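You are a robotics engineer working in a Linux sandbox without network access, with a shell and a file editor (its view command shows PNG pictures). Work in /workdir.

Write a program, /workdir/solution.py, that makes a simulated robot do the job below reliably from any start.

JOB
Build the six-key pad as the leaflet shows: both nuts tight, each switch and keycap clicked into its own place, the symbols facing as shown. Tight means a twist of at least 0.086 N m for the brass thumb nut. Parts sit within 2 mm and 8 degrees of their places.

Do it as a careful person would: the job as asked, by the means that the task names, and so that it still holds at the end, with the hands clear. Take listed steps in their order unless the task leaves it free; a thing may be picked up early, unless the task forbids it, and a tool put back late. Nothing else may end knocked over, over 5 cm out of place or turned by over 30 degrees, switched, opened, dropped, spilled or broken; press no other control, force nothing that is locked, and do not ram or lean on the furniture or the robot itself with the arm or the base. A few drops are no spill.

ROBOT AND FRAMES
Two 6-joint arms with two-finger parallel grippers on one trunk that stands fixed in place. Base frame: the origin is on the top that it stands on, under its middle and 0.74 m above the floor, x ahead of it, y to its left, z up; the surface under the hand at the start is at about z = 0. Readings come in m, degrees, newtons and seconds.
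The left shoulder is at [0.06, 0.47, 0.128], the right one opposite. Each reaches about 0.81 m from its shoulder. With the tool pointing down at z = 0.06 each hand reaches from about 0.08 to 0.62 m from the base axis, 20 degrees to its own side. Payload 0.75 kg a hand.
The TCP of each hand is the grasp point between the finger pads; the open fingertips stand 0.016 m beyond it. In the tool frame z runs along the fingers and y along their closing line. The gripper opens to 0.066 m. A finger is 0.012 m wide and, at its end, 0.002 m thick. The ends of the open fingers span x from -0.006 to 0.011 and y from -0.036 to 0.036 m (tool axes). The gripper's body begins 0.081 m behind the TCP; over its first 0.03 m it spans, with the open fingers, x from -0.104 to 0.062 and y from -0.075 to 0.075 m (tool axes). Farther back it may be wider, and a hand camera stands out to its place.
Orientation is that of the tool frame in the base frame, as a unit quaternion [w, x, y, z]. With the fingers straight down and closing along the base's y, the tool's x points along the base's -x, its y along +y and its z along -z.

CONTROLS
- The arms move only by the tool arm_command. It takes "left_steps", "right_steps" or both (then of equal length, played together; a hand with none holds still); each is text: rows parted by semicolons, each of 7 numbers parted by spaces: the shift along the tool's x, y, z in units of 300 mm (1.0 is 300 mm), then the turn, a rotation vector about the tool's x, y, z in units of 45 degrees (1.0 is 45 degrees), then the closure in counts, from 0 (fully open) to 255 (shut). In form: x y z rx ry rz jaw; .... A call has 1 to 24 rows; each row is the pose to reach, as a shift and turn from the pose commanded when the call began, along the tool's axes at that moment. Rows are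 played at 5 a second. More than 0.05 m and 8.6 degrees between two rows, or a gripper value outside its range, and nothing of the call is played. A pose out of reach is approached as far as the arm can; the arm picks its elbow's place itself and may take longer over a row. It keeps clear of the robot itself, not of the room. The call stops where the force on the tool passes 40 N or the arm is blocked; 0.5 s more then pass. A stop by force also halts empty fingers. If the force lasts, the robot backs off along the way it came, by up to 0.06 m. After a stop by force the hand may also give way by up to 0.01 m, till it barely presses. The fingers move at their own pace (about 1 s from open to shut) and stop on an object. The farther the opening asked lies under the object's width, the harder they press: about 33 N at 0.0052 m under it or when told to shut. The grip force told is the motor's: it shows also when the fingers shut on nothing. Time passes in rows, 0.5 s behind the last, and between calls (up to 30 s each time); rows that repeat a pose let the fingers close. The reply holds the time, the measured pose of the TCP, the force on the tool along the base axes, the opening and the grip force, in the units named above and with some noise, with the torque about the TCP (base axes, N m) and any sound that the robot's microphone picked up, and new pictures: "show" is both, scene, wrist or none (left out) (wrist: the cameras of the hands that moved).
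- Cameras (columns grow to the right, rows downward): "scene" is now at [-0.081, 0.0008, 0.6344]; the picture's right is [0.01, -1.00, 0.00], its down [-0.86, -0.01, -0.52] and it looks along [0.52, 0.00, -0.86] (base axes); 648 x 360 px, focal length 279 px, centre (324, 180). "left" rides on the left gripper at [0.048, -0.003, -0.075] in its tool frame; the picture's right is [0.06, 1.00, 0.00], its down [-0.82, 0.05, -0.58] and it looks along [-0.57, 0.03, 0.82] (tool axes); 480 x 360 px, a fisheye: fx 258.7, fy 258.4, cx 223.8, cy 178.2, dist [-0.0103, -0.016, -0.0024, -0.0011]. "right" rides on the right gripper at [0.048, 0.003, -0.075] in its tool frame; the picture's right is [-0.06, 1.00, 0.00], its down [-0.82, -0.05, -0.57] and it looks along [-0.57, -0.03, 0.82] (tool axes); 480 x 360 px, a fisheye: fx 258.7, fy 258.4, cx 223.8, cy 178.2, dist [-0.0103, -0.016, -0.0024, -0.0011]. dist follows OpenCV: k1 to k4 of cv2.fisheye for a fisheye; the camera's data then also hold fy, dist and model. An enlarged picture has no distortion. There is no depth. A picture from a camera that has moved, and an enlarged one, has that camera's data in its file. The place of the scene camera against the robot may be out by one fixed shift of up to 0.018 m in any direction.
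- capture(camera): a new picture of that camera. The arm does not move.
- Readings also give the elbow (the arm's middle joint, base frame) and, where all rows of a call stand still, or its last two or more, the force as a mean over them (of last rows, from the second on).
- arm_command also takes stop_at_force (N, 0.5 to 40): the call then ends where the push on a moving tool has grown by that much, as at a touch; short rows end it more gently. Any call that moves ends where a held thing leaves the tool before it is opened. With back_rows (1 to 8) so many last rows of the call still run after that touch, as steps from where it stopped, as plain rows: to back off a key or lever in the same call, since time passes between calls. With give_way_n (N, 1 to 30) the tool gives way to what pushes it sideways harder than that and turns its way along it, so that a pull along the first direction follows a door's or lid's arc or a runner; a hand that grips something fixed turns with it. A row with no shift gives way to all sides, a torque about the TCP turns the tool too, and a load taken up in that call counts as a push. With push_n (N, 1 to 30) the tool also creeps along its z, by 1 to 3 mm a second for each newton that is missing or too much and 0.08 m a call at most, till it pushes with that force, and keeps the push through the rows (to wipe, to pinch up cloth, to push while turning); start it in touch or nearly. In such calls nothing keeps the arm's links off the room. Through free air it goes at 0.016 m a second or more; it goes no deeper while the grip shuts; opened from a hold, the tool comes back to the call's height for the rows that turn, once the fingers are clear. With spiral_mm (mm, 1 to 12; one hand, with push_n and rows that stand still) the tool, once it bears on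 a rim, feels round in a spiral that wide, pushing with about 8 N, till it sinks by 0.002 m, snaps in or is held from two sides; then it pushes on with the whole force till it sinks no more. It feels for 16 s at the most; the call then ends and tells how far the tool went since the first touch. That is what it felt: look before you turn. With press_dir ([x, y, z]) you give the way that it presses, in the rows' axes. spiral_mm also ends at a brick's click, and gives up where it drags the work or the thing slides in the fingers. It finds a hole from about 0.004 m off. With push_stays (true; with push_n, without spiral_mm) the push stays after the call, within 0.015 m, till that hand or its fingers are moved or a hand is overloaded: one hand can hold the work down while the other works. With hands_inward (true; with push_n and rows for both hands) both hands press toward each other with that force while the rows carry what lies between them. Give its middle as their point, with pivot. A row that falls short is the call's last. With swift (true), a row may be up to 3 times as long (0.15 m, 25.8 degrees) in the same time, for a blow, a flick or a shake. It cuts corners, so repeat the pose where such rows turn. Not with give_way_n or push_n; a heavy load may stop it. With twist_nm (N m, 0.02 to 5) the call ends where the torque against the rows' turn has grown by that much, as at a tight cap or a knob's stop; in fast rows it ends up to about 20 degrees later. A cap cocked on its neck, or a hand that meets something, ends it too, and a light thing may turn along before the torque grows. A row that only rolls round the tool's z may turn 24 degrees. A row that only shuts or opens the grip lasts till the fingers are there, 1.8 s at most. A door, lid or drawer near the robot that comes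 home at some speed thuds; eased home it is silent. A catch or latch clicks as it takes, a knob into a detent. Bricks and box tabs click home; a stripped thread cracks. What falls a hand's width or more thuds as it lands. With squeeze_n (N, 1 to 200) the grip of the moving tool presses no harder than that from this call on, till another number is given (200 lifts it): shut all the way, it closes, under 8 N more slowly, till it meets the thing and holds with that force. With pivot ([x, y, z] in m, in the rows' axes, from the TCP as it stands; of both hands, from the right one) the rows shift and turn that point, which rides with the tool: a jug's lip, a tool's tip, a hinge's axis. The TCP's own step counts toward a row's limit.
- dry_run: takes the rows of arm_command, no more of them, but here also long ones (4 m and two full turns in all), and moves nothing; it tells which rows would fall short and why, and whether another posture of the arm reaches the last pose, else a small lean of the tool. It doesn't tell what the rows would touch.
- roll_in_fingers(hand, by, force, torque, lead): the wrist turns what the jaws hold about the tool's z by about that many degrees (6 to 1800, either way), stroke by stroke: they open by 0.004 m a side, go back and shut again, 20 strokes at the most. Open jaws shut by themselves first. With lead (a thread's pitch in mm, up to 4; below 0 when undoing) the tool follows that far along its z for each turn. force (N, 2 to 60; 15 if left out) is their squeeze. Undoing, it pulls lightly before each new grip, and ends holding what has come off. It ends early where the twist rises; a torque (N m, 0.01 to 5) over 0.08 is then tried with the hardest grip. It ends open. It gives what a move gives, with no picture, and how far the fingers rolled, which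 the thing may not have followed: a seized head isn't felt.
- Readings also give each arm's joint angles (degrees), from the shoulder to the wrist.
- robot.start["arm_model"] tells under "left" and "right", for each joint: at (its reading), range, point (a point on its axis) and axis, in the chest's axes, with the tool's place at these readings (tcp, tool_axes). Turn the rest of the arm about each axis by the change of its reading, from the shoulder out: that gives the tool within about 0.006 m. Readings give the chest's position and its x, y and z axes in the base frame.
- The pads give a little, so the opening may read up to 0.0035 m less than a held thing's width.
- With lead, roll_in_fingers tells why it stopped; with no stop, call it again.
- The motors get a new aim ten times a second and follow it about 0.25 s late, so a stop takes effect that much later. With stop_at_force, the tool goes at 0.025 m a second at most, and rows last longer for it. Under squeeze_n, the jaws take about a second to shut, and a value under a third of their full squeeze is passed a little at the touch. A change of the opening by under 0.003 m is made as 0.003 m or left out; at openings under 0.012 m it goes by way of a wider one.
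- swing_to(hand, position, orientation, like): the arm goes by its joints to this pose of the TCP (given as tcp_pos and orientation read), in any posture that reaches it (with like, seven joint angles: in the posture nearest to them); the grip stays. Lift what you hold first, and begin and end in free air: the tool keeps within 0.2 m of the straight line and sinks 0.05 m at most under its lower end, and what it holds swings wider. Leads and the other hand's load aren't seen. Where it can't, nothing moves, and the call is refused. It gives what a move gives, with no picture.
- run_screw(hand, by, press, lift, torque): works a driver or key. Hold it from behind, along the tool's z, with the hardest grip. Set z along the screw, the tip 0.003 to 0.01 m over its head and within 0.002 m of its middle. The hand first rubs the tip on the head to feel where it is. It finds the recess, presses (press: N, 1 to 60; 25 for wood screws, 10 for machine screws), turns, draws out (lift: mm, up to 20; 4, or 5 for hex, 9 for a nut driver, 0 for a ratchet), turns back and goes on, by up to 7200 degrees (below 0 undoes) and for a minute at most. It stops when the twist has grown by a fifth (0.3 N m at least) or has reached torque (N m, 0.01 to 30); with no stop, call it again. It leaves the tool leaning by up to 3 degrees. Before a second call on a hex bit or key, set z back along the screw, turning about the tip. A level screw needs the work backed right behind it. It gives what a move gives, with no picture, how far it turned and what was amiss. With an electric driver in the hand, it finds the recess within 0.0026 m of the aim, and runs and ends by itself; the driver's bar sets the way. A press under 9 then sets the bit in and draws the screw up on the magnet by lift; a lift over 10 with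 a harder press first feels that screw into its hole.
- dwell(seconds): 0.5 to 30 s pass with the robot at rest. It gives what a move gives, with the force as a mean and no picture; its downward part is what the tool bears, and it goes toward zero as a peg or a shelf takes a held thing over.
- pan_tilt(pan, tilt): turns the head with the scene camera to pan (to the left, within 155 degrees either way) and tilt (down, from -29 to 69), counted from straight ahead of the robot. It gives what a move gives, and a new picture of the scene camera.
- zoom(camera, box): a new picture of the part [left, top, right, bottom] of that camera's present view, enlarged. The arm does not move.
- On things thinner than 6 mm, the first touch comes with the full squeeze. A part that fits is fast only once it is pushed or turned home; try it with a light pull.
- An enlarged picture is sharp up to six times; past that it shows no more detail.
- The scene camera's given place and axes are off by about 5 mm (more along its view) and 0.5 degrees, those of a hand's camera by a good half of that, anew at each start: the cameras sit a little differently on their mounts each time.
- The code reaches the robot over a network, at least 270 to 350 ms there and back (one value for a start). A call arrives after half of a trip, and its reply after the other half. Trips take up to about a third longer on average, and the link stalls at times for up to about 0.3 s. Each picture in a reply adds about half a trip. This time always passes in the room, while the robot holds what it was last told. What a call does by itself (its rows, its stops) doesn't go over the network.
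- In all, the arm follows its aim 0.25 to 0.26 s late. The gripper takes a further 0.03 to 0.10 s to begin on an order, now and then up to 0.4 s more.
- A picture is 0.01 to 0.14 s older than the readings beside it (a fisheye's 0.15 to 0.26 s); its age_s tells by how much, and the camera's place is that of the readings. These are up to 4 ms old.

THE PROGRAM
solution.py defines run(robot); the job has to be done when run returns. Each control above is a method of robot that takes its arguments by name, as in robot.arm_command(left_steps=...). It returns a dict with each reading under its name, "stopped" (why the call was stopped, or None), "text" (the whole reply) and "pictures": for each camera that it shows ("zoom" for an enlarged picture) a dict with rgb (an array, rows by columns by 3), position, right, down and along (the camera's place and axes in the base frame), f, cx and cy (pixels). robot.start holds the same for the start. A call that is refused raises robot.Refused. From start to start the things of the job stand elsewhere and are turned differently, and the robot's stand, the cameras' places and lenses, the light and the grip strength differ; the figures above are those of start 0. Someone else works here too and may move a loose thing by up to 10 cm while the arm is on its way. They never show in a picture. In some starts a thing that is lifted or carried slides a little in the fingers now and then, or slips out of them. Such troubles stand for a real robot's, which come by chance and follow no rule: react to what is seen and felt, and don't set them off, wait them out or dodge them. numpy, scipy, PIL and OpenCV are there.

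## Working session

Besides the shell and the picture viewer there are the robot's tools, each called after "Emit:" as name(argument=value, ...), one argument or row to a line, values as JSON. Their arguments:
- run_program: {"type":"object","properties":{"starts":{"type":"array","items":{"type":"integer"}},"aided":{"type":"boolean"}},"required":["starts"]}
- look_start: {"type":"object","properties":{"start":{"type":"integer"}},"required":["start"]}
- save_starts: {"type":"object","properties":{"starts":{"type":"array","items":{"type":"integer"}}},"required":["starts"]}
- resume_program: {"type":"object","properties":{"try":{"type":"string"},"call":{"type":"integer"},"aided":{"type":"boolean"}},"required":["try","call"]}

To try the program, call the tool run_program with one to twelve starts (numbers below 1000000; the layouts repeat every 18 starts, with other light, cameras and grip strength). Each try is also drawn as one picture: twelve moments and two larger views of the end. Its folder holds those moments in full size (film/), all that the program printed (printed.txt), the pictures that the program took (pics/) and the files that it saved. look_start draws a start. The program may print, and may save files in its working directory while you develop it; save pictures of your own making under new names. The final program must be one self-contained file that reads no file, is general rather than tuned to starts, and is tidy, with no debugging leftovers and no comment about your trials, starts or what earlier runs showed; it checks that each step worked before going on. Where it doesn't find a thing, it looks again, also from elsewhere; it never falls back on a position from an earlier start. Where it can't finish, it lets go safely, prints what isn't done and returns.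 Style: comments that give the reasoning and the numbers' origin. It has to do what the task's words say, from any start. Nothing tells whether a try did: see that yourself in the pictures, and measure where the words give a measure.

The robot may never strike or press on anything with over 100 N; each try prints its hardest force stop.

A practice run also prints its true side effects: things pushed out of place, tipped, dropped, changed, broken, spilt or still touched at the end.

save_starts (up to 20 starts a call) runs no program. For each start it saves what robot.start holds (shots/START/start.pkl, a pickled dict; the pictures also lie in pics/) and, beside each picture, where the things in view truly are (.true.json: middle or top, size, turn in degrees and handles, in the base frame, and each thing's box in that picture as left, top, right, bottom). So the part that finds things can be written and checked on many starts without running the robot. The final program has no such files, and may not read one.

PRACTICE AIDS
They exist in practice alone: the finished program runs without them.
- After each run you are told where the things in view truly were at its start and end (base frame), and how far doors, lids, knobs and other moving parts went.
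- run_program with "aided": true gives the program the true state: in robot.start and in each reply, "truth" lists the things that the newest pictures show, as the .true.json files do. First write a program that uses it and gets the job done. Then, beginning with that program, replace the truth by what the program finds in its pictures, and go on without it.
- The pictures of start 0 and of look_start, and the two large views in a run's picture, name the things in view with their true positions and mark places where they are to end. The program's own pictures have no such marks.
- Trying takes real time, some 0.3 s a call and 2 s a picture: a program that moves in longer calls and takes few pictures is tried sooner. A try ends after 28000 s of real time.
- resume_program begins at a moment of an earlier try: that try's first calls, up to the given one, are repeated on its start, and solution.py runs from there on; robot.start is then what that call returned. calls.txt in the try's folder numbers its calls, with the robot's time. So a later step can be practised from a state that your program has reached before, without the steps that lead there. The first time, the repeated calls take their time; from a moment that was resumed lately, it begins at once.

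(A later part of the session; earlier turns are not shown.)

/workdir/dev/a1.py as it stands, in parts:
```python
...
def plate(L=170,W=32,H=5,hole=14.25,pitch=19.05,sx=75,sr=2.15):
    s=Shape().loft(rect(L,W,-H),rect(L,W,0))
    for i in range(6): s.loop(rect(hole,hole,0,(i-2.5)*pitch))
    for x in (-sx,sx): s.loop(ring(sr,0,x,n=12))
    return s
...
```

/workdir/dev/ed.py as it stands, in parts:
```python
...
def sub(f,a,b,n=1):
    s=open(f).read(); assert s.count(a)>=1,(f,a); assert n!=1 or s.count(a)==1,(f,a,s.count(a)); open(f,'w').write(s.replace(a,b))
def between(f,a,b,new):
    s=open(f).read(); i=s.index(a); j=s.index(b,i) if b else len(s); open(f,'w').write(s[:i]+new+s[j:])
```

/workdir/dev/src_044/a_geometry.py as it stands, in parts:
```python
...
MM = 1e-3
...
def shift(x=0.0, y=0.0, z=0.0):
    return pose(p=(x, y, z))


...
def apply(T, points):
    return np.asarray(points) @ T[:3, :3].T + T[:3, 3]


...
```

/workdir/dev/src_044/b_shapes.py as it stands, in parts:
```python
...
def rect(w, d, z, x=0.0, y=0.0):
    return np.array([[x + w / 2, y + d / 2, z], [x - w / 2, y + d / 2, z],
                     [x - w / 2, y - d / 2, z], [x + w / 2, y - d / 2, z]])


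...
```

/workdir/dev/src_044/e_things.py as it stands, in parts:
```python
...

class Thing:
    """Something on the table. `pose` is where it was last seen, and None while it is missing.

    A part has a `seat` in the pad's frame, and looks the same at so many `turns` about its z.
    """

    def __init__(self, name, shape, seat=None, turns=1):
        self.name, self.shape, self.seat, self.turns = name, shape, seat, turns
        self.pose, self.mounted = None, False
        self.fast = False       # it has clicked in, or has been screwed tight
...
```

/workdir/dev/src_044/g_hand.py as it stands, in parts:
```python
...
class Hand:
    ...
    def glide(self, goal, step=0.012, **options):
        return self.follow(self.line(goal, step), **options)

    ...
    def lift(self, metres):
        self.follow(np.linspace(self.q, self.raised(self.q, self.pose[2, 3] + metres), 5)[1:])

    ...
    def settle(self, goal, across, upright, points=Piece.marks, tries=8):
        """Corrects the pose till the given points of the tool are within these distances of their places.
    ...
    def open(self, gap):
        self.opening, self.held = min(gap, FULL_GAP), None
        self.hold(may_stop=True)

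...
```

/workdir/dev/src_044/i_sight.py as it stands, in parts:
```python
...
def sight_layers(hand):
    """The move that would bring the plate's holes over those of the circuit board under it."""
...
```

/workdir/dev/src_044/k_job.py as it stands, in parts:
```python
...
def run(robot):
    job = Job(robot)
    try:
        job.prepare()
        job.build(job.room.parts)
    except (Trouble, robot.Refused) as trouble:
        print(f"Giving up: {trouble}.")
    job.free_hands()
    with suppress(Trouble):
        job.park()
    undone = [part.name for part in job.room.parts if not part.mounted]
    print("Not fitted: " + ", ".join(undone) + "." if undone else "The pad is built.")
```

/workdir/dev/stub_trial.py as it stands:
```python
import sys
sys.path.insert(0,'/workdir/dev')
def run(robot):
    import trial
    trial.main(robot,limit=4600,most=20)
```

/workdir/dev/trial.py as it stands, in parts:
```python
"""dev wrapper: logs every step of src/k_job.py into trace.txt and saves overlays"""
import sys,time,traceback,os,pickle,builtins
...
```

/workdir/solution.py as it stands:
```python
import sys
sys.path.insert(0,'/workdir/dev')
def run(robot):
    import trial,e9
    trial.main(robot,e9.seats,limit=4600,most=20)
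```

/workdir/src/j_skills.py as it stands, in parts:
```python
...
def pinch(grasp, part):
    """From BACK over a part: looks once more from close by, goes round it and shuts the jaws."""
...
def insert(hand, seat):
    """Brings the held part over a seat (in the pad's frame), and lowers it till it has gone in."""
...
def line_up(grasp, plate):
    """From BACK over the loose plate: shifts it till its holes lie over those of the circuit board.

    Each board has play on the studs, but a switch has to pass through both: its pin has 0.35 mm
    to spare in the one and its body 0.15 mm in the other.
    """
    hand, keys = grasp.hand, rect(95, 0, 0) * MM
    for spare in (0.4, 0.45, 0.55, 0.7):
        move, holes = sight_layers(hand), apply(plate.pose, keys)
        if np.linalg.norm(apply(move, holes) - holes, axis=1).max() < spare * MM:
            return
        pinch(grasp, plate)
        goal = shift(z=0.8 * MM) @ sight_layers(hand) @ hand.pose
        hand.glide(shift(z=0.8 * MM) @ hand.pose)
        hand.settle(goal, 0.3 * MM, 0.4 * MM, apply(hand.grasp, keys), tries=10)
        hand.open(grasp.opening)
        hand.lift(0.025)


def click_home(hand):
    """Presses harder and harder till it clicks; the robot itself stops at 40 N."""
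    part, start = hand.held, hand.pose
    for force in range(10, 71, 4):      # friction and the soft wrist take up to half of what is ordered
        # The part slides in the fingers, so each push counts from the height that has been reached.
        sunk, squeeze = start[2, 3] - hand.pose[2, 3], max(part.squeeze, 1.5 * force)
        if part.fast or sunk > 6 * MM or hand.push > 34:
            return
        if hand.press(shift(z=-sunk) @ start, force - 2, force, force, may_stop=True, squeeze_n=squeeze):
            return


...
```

```bash
cd /workdir
cp dev/src_044/j_skills.py src/j_skills.py
python - <<'E'
import sys; sys.path.insert(0,'dev')
from ed import *
sub('src/e_things.py','''class Thing:
    """Something on the table.''','''class Jam(Exception):
    """Something is stuck so that going on would mean forcing it."""


class Thing:
    """Something on the table.''')
between('src/j_skills.py','''    hand, keys = grasp.hand, rect(95''','def click_home','''    hand, keys, misses = grasp.hand, rect(95, 0, 0) * MM, []
    for spare in (0.4, 0.45, 0.55, 0.7):
        move, holes = sight_layers(hand), apply(plate.pose, keys)
        misses.append(np.linalg.norm(apply(move, holes) - holes, axis=1).max())
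        if misses[-1] < spare * MM:
            return
        pinch(grasp, plate)
        goal = shift(z=0.8 * MM) @ sight_layers(hand) @ hand.pose
        hand.glide(shift(z=0.8 * MM) @ hand.pose)
        hand.settle(goal, 0.3 * MM, 0.4 * MM, apply(hand.grasp, keys), tries=10)
        hand.open(grasp.opening)
        hand.lift(0.025)
    if min(misses) > 1.3 * MM:      # far more than the plate's play could leave
        raise Jam("the circuit board is stuck askew on its studs")


''')
sub('src/k_job.py','''    except (Trouble, robot.Refused) as trouble:
        print(f"Giving up''','''    except (Trouble, Jam, robot.Refused) as trouble:
        print(f"Giving up''')
E
cp dev/stub_trial.py solution.py; cat src/a_geometry.py src/c_vision.py src/d_arm.py; sed -n 200,300p src/b_shapes.py
```

```text
import copy
from contextlib import suppress
from functools import partial
from itertools import islice, product

import cv2
import numpy as np
from scipy.optimize import linear_sum_assignment
from scipy.spatial import ConvexHull
from scipy.spatial.transform import Rotation

MM = 1e-3
DEG = np.pi / 180


# ---------------------------------------------------------------- poses (4 x 4, metres)

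def pose(R=None, p=None):
    T = np.eye(4)
    if R is not None:
        T[:3, :3] = R
    if p is not None:
        T[:3, 3] = p
    return T


def shift(x=0.0, y=0.0, z=0.0):
    return pose(p=(x, y, z))


def rotation(vector):
    return cv2.Rodrigues(np.array(vector, float))[0]


def turn(axis, degrees):
    return pose(rotation(np.eye(3)["xyz".index(axis)] * degrees * DEG))


def swivel(T, degrees):
    """A pose turned about the vertical through its own origin."""
    return pose(turn("z", degrees)[:3, :3] @ T[:3, :3], T[:3, 3])


def flat(T):
    """A pose laid level on the table."""
    return shift(*T[:2, 3]) @ turn("z", bearing(T[:3, 0]))


def inverse(T):
    return pose(T[:3, :3].T, -T[:3, :3].T @ T[:3, 3])


def apply(T, points):
    return np.asarray(points) @ T[:3, :3].T + T[:3, 3]


def from_vector(x):
    """Pose from a shift and a rotation vector."""
    return pose(rotation(x[3:]), x[:3])


def to_vector(T):
    return np.r_[T[:3, 3], Rotation.from_matrix(T[:3, :3]).as_rotvec()]


def distance(A, B):
    return float(np.linalg.norm(A[:3, 3] - B[:3, 3]))


def angle(A, B):
    """Degrees between the orientations of two poses."""
    return float(np.arccos(np.clip((np.trace(A[:3, :3].T @ B[:3, :3]) - 1) / 2, -1, 1)) / DEG)


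def tilt(T):
    """Degrees between a pose's z axis and the vertical."""
    return float(np.arccos(np.clip(T[2, 2], -1, 1)) / DEG)


def bearing(v):
    return float(np.arctan2(v[1], v[0]) / DEG)


def wrap(degrees, period=360):
    return (degrees + period / 2) % period - period / 2


def unit(v):
    return v / (np.linalg.norm(v, axis=-1, keepdims=True) + 1e-12)


def nearest_rotation(M):
    u, _, vt = np.linalg.svd(M)
    return u @ vt
from b_shapes import *


# ---------------------------------------------------------------- pictures and model fitting

class Picture:
    """A camera's picture with its lens; `pose` is the camera's pose in the robot's base frame."""

    def __init__(self, data):
        self.rgb = data["rgb"]
        self.height, self.width = self.rgb.shape[:2]
        axes = np.stack([data["right"], data["down"], data["along"]], 1)
        self.pose = pose(nearest_rotation(axes), data["position"])
        self.focal = np.array([data["f"], data.get("fy", data["f"])])
        self.centre = np.array([data["cx"], data["cy"]]) - 0.5      # pixel middles count from 0.5
        self.fisheye = data.get("dist")
        self.smooth = cv2.GaussianBlur(self.rgb.astype(np.float32), (0, 0), 1.0)

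    def around(self, point, radius):
        """The part of this picture that lies within `radius` (m) of a point."""
        middle, half = self.project(point)[0], radius / self.grain(point)
        (u0, v0), (u1, v1) = np.clip([middle - half, middle + half], 0, (self.width, self.height)).astype(int)
        part = copy.copy(self)
        part.rgb, part.smooth = self.rgb[v0:v1, u0:u1], self.smooth[v0:v1, u0:u1]
        part.height, part.width, part.centre = v1 - v0, u1 - u0, self.centre - (u0, v0)
        return part

    def grain(self, point):
        """Metres to a pixel at a point."""
        seen = apply(inverse(self.pose), point)
        return (seen[2] if self.fisheye is None else np.linalg.norm(seen)) / self.focal[0]

    def _bend(self, theta):
        return 1 + sum(k * theta ** (2 * i + 2) for i, k in enumerate(self.fisheye))

    def pixels(self, points):
        """Where points, given in the camera's frame, show."""
        if self.fisheye is None:
            return points[:, :2] / np.maximum(points[:, 2:], 1e-4) * self.focal + self.centre
        r = np.hypot(points[:, :1], points[:, 1:2]) + 1e-12
        theta = np.arctan2(r, points[:, 2:])
        return points[:, :2] / r * theta * self._bend(theta) * self.focal + self.centre

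    def rays(self, pixels):
        m = (np.atleast_2d(pixels) - self.centre) / self.focal
        if self.fisheye is None:
            return unit(np.c_[m, np.ones(len(m))])
        bent = theta = np.linalg.norm(m, axis=1, keepdims=True) + 1e-12
        for _ in range(6):
            theta = bent / self._bend(theta)
        return np.c_[m / bent * np.sin(theta), np.cos(theta)]

    def project(self, points):
        return self.pixels(apply(inverse(self.pose), np.atleast_2d(points)))

    def on_level(self, pixels, z):
        """Where the pixels' rays meet the level plane at height z."""
        rays = self.rays(pixels) @ self.pose[:3, :3].T
        return self.pose[:3, 3] + rays * ((z - self.pose[2, 3]) / np.minimum(rays[:, 2:], -1e-3))

    def inside(self, pixels, margin=3):
        return ((pixels > margin) & (pixels < np.array([self.width, self.height]) - 1 - margin)).all(1)


class Outline:
    """Points every few pixels along the edges of a shape at pose T that a picture shows."""

    def __init__(self, picture, shape, T, step=5.0, screen=None, clip=True):
        view = inverse(picture.pose) @ T
        eye, e = inverse(view)[:3, 3], shape.edges
        sight = eye - e[:, :3]
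        sides = (e[:, 6:9] * sight).sum(1) * (e[:, 9:] * sight).sum(1)
        a, b = apply(view, e[:, :3]), apply(view, e[:, 3:6])
        length = np.linalg.norm(picture.pixels(a) - picture.pixels(b), axis=1).clip(0, 3000)
        # Carrying the remainder from edge to edge samples a ring of short edges evenly, too.
        reach = np.cumsum(np.where(sides <= 0, length, 0))
        at = np.arange(step / 2, reach[-1], step)
        i = np.searchsorted(reach, at)
        along = e[i, 3:6] - e[i, :3]
        points = e[i, 3:6] - along * ((reach[i] - at) / length[i])[:, None]
        seen = apply(view, points)
        keep = (seen[:, 2] > 0.01) & (picture.inside(picture.pixels(seen)) | (not clip))
        keep[keep] = ~shape.hides(points[keep], eye)
        if screen is not None:
            keep[keep] = ~screen.hides(apply(T, points[keep]), picture.pose[:3, 3])
        self.picture, self.points, self.edge = picture, points[keep], i[keep]
        self.pixels = picture.pixels(seen[keep])
        self.tangents = unit(picture.pixels(apply(view, self.points + unit(along[keep]) * 1e-4)) - self.pixels)
        self.normals = self.tangents[:, ::-1] * (-1, 1)

    def match(self, radius):
        """Finds the picture's edge across each point, within `radius` pixels."""
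        offsets = np.arange(-radius - 1, radius + 1.01, 0.5)
        profile = 0
        for slide in (-1.5, 0, 1.5):
            at = (self.pixels + self.tangents * slide)[:, None] + self.normals[:, None] * offsets[:, None]
            profile = profile + cv2.remap(self.picture.smooth, at.astype(np.float32), None, cv2.INTER_LINEAR,
                                          borderMode=cv2.BORDER_REPLICATE) / 3
        # The grain grows with the root of the brightness, so slopes are judged against that.
        profile = profile * 4 / np.sqrt(profile.mean(1, keepdims=True) + 8)
        slope = np.linalg.norm(profile[:, 2:] - profile[:, :-2], axis=2)
        before, here, after, offsets = slope[:, :-2], slope[:, 1:-1], slope[:, 2:], offsets[2:-2]
        merit = ((here >= before) & (here >= after)) * here / (here + 3) * np.exp(-0.8 * (offsets / radius) ** 2)
        best = np.arange(len(merit)), merit.argmax(1)
        a, b, c = before[best], here[best], after[best]
        offset = offsets[best[1]] + 0.5 * np.clip(0.5 * (a - c) / np.minimum(a - 2 * b + c, -1e-6), -1, 1)
        self.found = self.pixels + self.normals * offset[:, None]
        self.weights = (merit[best] > 0) * (b > 0.8) * (b / (b + 2)) ** 2      # 0.8: the grain's slope

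    def misfit(self, T):
        """Distances (pixels) to the found edges at pose T, and their change with a step of T."""
        view = inverse(self.picture.pose) @ T
        seen = apply(view, self.points)
        pixels = self.picture.pixels(seen)
        pull = np.stack([((self.picture.pixels(seen + axis * 1e-6) - pixels) * self.normals).sum(1) / 1e-6
                         for axis in view[:3, :3].T], 1)
        return ((self.found - pixels) * self.normals).sum(1), np.c_[pull, np.cross(self.points, pull)]


class Fit:
    """A fitted pose, the share of the model's edges that the pictures confirm, and its information."""

    def __init__(self, T, share=0.0, count=0, information=np.zeros((6, 6))):
        self.pose, self.share, self.count, self.information = T, share, count, information


def near(metres, degrees):
    """A prior: the pose is about as guessed, on all axes or on each. Priors give standard deviations."""
    return lambda guess, T: to_vector(inverse(guess) @ T) / np.r_[np.ones(3) * metres, np.ones(3) * degrees * DEG]


def resting(metres, degrees):
    """A prior: height and tilt are about as guessed, place and turn on the table are free."""
    return lambda guess, T: np.r_[(T[:3, 3] - guess[:3, 3]) / (0.3, 0.3, metres),
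                                  np.cross(T[2, :3], guess[2, :3]) / (degrees * DEG)]


def refine(picture, shape, T, prior, radii=(5, 3, 2, 2), screen=None):
    """Moves a shape from pose T till its edges lie on the picture's; prior(T) holds it back."""
    step = np.clip(shape.radius / picture.grain(T[:3, 3]) / 8, 2, 5)
    for radius in radii:
        outline = Outline(picture, shape, T, step, screen)
        if len(outline.points) < 12:
            return Fit(T)
        outline.match(radius)
        found, known = outline.weights, prior(T)
        slope = np.stack([(prior(T @ from_vector(step * 1e-6)) - known) / 1e-6 for step in np.eye(6)], 1)
        for width in (0.5, 0.3, 0.2, 0.2):
            misfit, J = outline.misfit(T)
            # Neighbouring points share their errors, so ten of them count as one of 1 px.
            weights = 0.1 * found / (1 + (misfit / max(0.5, radius * width)) ** 2)
            information = J.T @ (J * weights[:, None])
            T = T @ from_vector(np.linalg.solve(information + slope.T @ slope + np.eye(6),
                                                J.T @ (misfit * weights) - slope.T @ prior(T)))
    return Fit(T, float(np.mean((np.abs(misfit) < 1) * np.minimum(1, found / 0.4))), len(found), information)


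class EdgeMap:
    """A shrunken picture's edge strength in eight directions, to try many poses quickly."""

    def __init__(self, picture, shrink, reach, blind=None):
        self.picture, self.shrink, self.reach = picture, shrink, int(np.ceil(reach / shrink))
        size = round(picture.width / shrink), round(picture.height / shrink)
        self.scale = np.divide(size, (picture.width, picture.height))
        small = cv2.resize(picture.rgb.astype(np.float32), size, interpolation=cv2.INTER_AREA)
        small = cv2.GaussianBlur(8 * np.sqrt(small + 8), (0, 0), 0.8)
        gx, gy = cv2.Sobel(small, -1, 1, 0) / 8, cv2.Sobel(small, -1, 0, 1) / 8
        xx, xy, yy = (gx * gx).sum(2), (gx * gy).sum(2), (gy * gy).sum(2)
        strength = np.sqrt(xx + yy)
        if blind is not None:
            strength *= 1 - cv2.resize(blind, size, interpolation=cv2.INTER_NEAREST)
        self.pad = 2 * self.reach + 1
        self.maps = []
        for a in np.arange(8) * np.pi / 4:
            agree = ((xx - yy) * np.cos(a) + 2 * xy * np.sin(a)) / (xx + yy + 1e-6)
            merit = np.maximum(agree, 0) ** 2 * strength ** 2 / (strength ** 2 + 2.0 ** 2)
            self.maps.append(np.pad(merit.astype(np.float32), self.pad, constant_values=0.1))

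    def slide(self, shape, T, screen=None):
        """The best merit of the shape's outline when slid over the picture, and the pose for it."""
        outline = Outline(self.picture, shape, T, 2.5 * self.shrink, screen, clip=False)
        r = self.reach
        at = np.round((outline.pixels + 0.5) * self.scale - 0.5).astype(int) + self.pad
        near = ((at >= r) & (at < np.array(self.maps[0].shape[::-1]) - r)).all(1)
        if near.sum() < 8:
            return 0.0, T
        bins = np.round(np.arctan2(outline.normals[:, 1], outline.normals[:, 0]) / (np.pi / 8)).astype(int) % 8
        total = sum(self.maps[k][v - r:v + r + 1, u - r:u + r + 1] for (u, v), k in zip(at[near], bins[near]))
        v, u = np.unravel_index(total.argmax(), total.shape)
        middle = apply(inverse(self.picture.pose) @ T, outline.points[near].mean(0))
        ray = self.picture.rays(self.picture.pixels(middle[None]) + (np.array([u, v]) - r) / self.scale)[0]
        step = self.picture.pose[:3, :3] @ (ray * middle[2] / ray[2] - middle)
        return float(total.max() / (near.sum() + 5)), shift(*step) @ T


def search(picture, shape, guesses, reach, detail, prior, screen=None, tries=3):
    """The best fit that starts within `reach` (m) of one of the guessed poses.

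    `detail` (m) is how far a guess's outline may be off in form; it sets the coarseness.
    """
    grain = picture.grain(guesses[0][:3, 3])
    shrink = max(1.0, detail / grain)
    edges = EdgeMap(picture, shrink, reach / grain)
    ranked = sorted(((*edges.slide(shape, guess, screen), guess) for guess in guesses), key=lambda found: -found[0])
    radii = [r for r in (16, 10, 6, 4) if r < 3.5 * shrink] + [3, 2, 2]
    return max((refine(picture, shape, T, partial(prior, guess), radii, screen) for _, T, guess in ranked[:tries]),
               key=lambda fit: fit.share)


def search_closely(picture, shape, guesses, reach, detail, prior, screen=None, tries=3):
    """A search, and finer ones around its result.

    Close parallel edges easily catch a fit a little too near, too far or too tilted.
    """
    fit = search(picture, shape, guesses, reach, detail, prior, screen, tries)
    prior = partial(prior, min(guesses, key=lambda T: angle(T, fit.pose)))
    step = 3 * picture.grain(fit.pose[:3, 3]) / shape.radius        # moves the outline by about three pixels
    edges = EdgeMap(picture, 2.0, 12)
    for _ in range(3):
        R, place = fit.pose[:3, :3], fit.pose[:3, 3]
        nearby = [pose(rotation(picture.pose[:3, 0] * tip * step) @ R, place + (place - picture.pose[:3, 3]) * away * step)
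                  for away in range(-2, 3) for tip in (-2.7, 0, 2.7)]
        ranked = sorted((edges.slide(shape, T, screen) for T in nearby), key=lambda found: -found[0])
        finer = max((refine(picture, shape, T, prior, (3, 2, 2), screen) for _, T in ranked[:4]), key=lambda found: found.share)
        if finer.share < fit.share + 0.015:
            break
        fit = finer
    return fit
from c_vision import *


# ---------------------------------------------------------------- the arm's geometry and its errors

JOINTS = [0, 1, 3, 4, 5, 6]             # the third of the seven readings is no joint
GIVE = np.array([0, 0.134, 0.118, 0, 0, 0])     # degrees that shoulder and elbow yield to 1 N m
DOWN = pose(np.diag([-1.0, 1.0, -1.0]))  # fingers down, camera looking along the base's x


def reading(reply, side):
    w, x, y, z = reply[side + "_orientation"]
    return pose(Rotation.from_quat([x, y, z, w]).as_matrix(), reply[side + "_tcp_pos"])


class Chain:
    """An arm's kinematics from robot.start["arm_model"]; joint angles are in degrees."""

    def __init__(self, start, side):
        model, chest = start["arm_model"][side], np.array(start["chest position"])
        self.at = np.array(model["at"])[JOINTS]
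        self.limits = np.array(model["range"])[JOINTS]
        self.points = np.array(model["point"])[JOINTS] + chest
        self.axes = unit(np.array(model["axis"])[JOINTS])
        self.home = pose(nearest_rotation(np.array(model["tool_axes"]).T), np.array(model["tcp"]) + chest)
        self.offsets, self.mount, self.flange = np.zeros(6), np.eye(4), np.eye(4)

    def frames(self, q):
        """The tool's pose, and a point on each joint's axis and that axis."""
        T, points, axes = self.mount, [], []
        for axis, point, a in zip(self.axes, self.points, (q + self.offsets - self.at) * DEG):
            points.append(T[:3, :3] @ point + T[:3, 3])
            axes.append(T[:3, :3] @ axis)
            R = rotation(axis * a)
            T = T @ pose(R, point - R @ point)
        return T @ self.home @ self.flange, np.array(points), np.array(axes)

    def tool(self, q):
        return self.frames(q)[0]

    def jacobian(self, q):
        T, points, axes = self.frames(q)
        return T, np.r_[np.cross(axes, T[:3, 3] - points).T, axes.T] * DEG

    def solve(self, goal, q):
        """The joint angles near q for a pose, or None."""
        for _ in range(25):
            T, J = self.jacobian(q)
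            miss = np.r_[goal[:3, 3] - T[:3, 3], to_vector(goal @ inverse(T))[3:]]
            if np.abs(miss).max() < 2e-6:
                return q
            step = np.linalg.solve(J.T @ J + 1e-10 * np.eye(6), J.T @ miss)
            q = q + step * min(1, 25 / np.abs(step).max())
        return None

    def loads(self, q):
        """Gravity's torque on each joint (N m), with guessed link masses."""
        T, points, axes = self.frames(q)
        middles = np.r_[(points[1:5] + points[2:6]) / 2, [apply(T, (0, 0, -0.09))]]
        weights = np.outer((0.8, 0.4, 0.35, 0.3, 0.6), (0, 0, -9.81))
        return np.array([np.cross(middles[max(j - 1, 0):] - points[j], weights[max(j - 1, 0):]).sum(0) @ axes[j]
                         for j in range(6)])

    def slack(self, q):
        """How far each joint sags under its order, and how far friction lets it trail (degrees).

        Both were fitted to the readings after some 250 free moves.
        """
        load = self.loads(q)
        return load * GIVE, (0.1, 0.1, 0.08, 0.18, 0.2, 0.18) + np.abs(load) * (0, 0.075, 0.075, 0, 0, 0)


def tray_shape():
    s = Shape().box(134, 84, 0, 12)
    for x in (-46, 0, 46):
        s.loop(rect(14.4, 14.4, 12, x, -24)).loop(rect(14.4, 14.4, 12, x, 24))
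    return s


def stand_shape():
    s = Shape().box(129, 50, 0, 3, loops=(False, True))
    for x in (-57.5, 57.5):
        s.box(7.7, 49.5, 3, 14, x, loops=(False, True))
    return s


def leaflet_shape():
    """An A3 card that leans back by 30 degrees; origin in the middle of its foot, x to its back."""
    face = np.array([(0, 211, 0), (0, -211, 0), (151, -211, 261.5), (151, 211, 261.5)])
    return Shape().loop(face).solid(face, face[:2] + (200, 0, 0))


# The tool's frame has its origin between the very ends of the fingers, as found by touching the table.

def both_fingers(gap, *points):
    """Points of a finger (y outward from its pad) on both sides, at an opening of `gap` mm."""
    return [np.array([(x, side * (gap / 2 + y), z) for x, y, z in points]) for side in (-1, 1)]


def finger_shape(gap):
    """The fingers' outline near their tips, as the hand's camera sees it."""
    s = Shape()
    for front, outer, rear, knee, root in both_fingers(gap, (4.5, 0.17, 1.8), (4.5, 1.74, 1.8), (-4.82, -0.12, 0.06),
                                                       (9.73, 11.5, -22.5), (-15.7, 2.94, -29.5)):
        s.line(front, rear).line(front, outer).line(outer, knee).line(rear, root)
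    return s


def finger_screen(gap):
    """What the fingers hide from the hand's camera, with about 0.4 mm to spare."""
    s = Shape()
    for points in both_fingers(gap, (5.7, -0.3, 0.4), (5.7, 2.1, 0.4), (-5.2, -0.5, 0.4), (-5.2, 2.5, 0.4),
                               (18, 27, -60), (18, 5, -60), (-33, 7, -75), (-33, 45, -75)):
        s.solid(points)
    for points in both_fingers(gap, (23, 8, -56), (23, 36, -56), (27, 8, -70), (27, 36, -70),
                               (-28, 8, -95), (-28, 50, -95)):
        s.solid(points)
    return s


def finger_body():
    """Points on the hull of the finger at +y, with the jaws shut."""
    s = Shape()
    sections = [np.array([(front, inner, z), (rear, inner, z), (rear, outer, z), ((front + rear) / 2, outer, z),
                          (front, outer, z)])
                for z, rear, front, inner, outer in ((0, -5.5, 5.5, 0, 2), (-25, -15, 12, 2, 13), (-70, -33, 29, 6, 30))]
    tip = Shape().prism(sections[0], sections[1], loops=(True, False))
    return np.r_[tip.samples(2.5 * MM), s.prism(sections[1], sections[2]).samples(8 * MM)]


def gripper_body():
    """Points on the rail, the camera and the bracket opposite it."""
    s = Shape().box(68, 152, -122, -92, -2).box(34, 30, -112, -84, 47).box(80, 52, -145, -108, -70)
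    return s.samples(12 * MM)
```

```bash
cd /workdir; ls; wc -l src/*.py; cat solution.py
```

```text
dev
mont.py
pics
runs
shots
solution.py
src
start0
    94 src/a_geometry.py
   263 src/b_shapes.py
   228 src/c_vision.py
    70 src/d_arm.py
   224 src/e_things.py
   324 src/f_survey.py
   340 src/g_hand.py
   228 src/h_plan.py
   211 src/i_sight.py
   226 src/j_skills.py
   253 src/k_job.py
  2461 total
import sys
sys.path.insert(0,'/workdir/dev')
def run(robot):
    import trial
    trial.main(robot,limit=4600,most=20)
```

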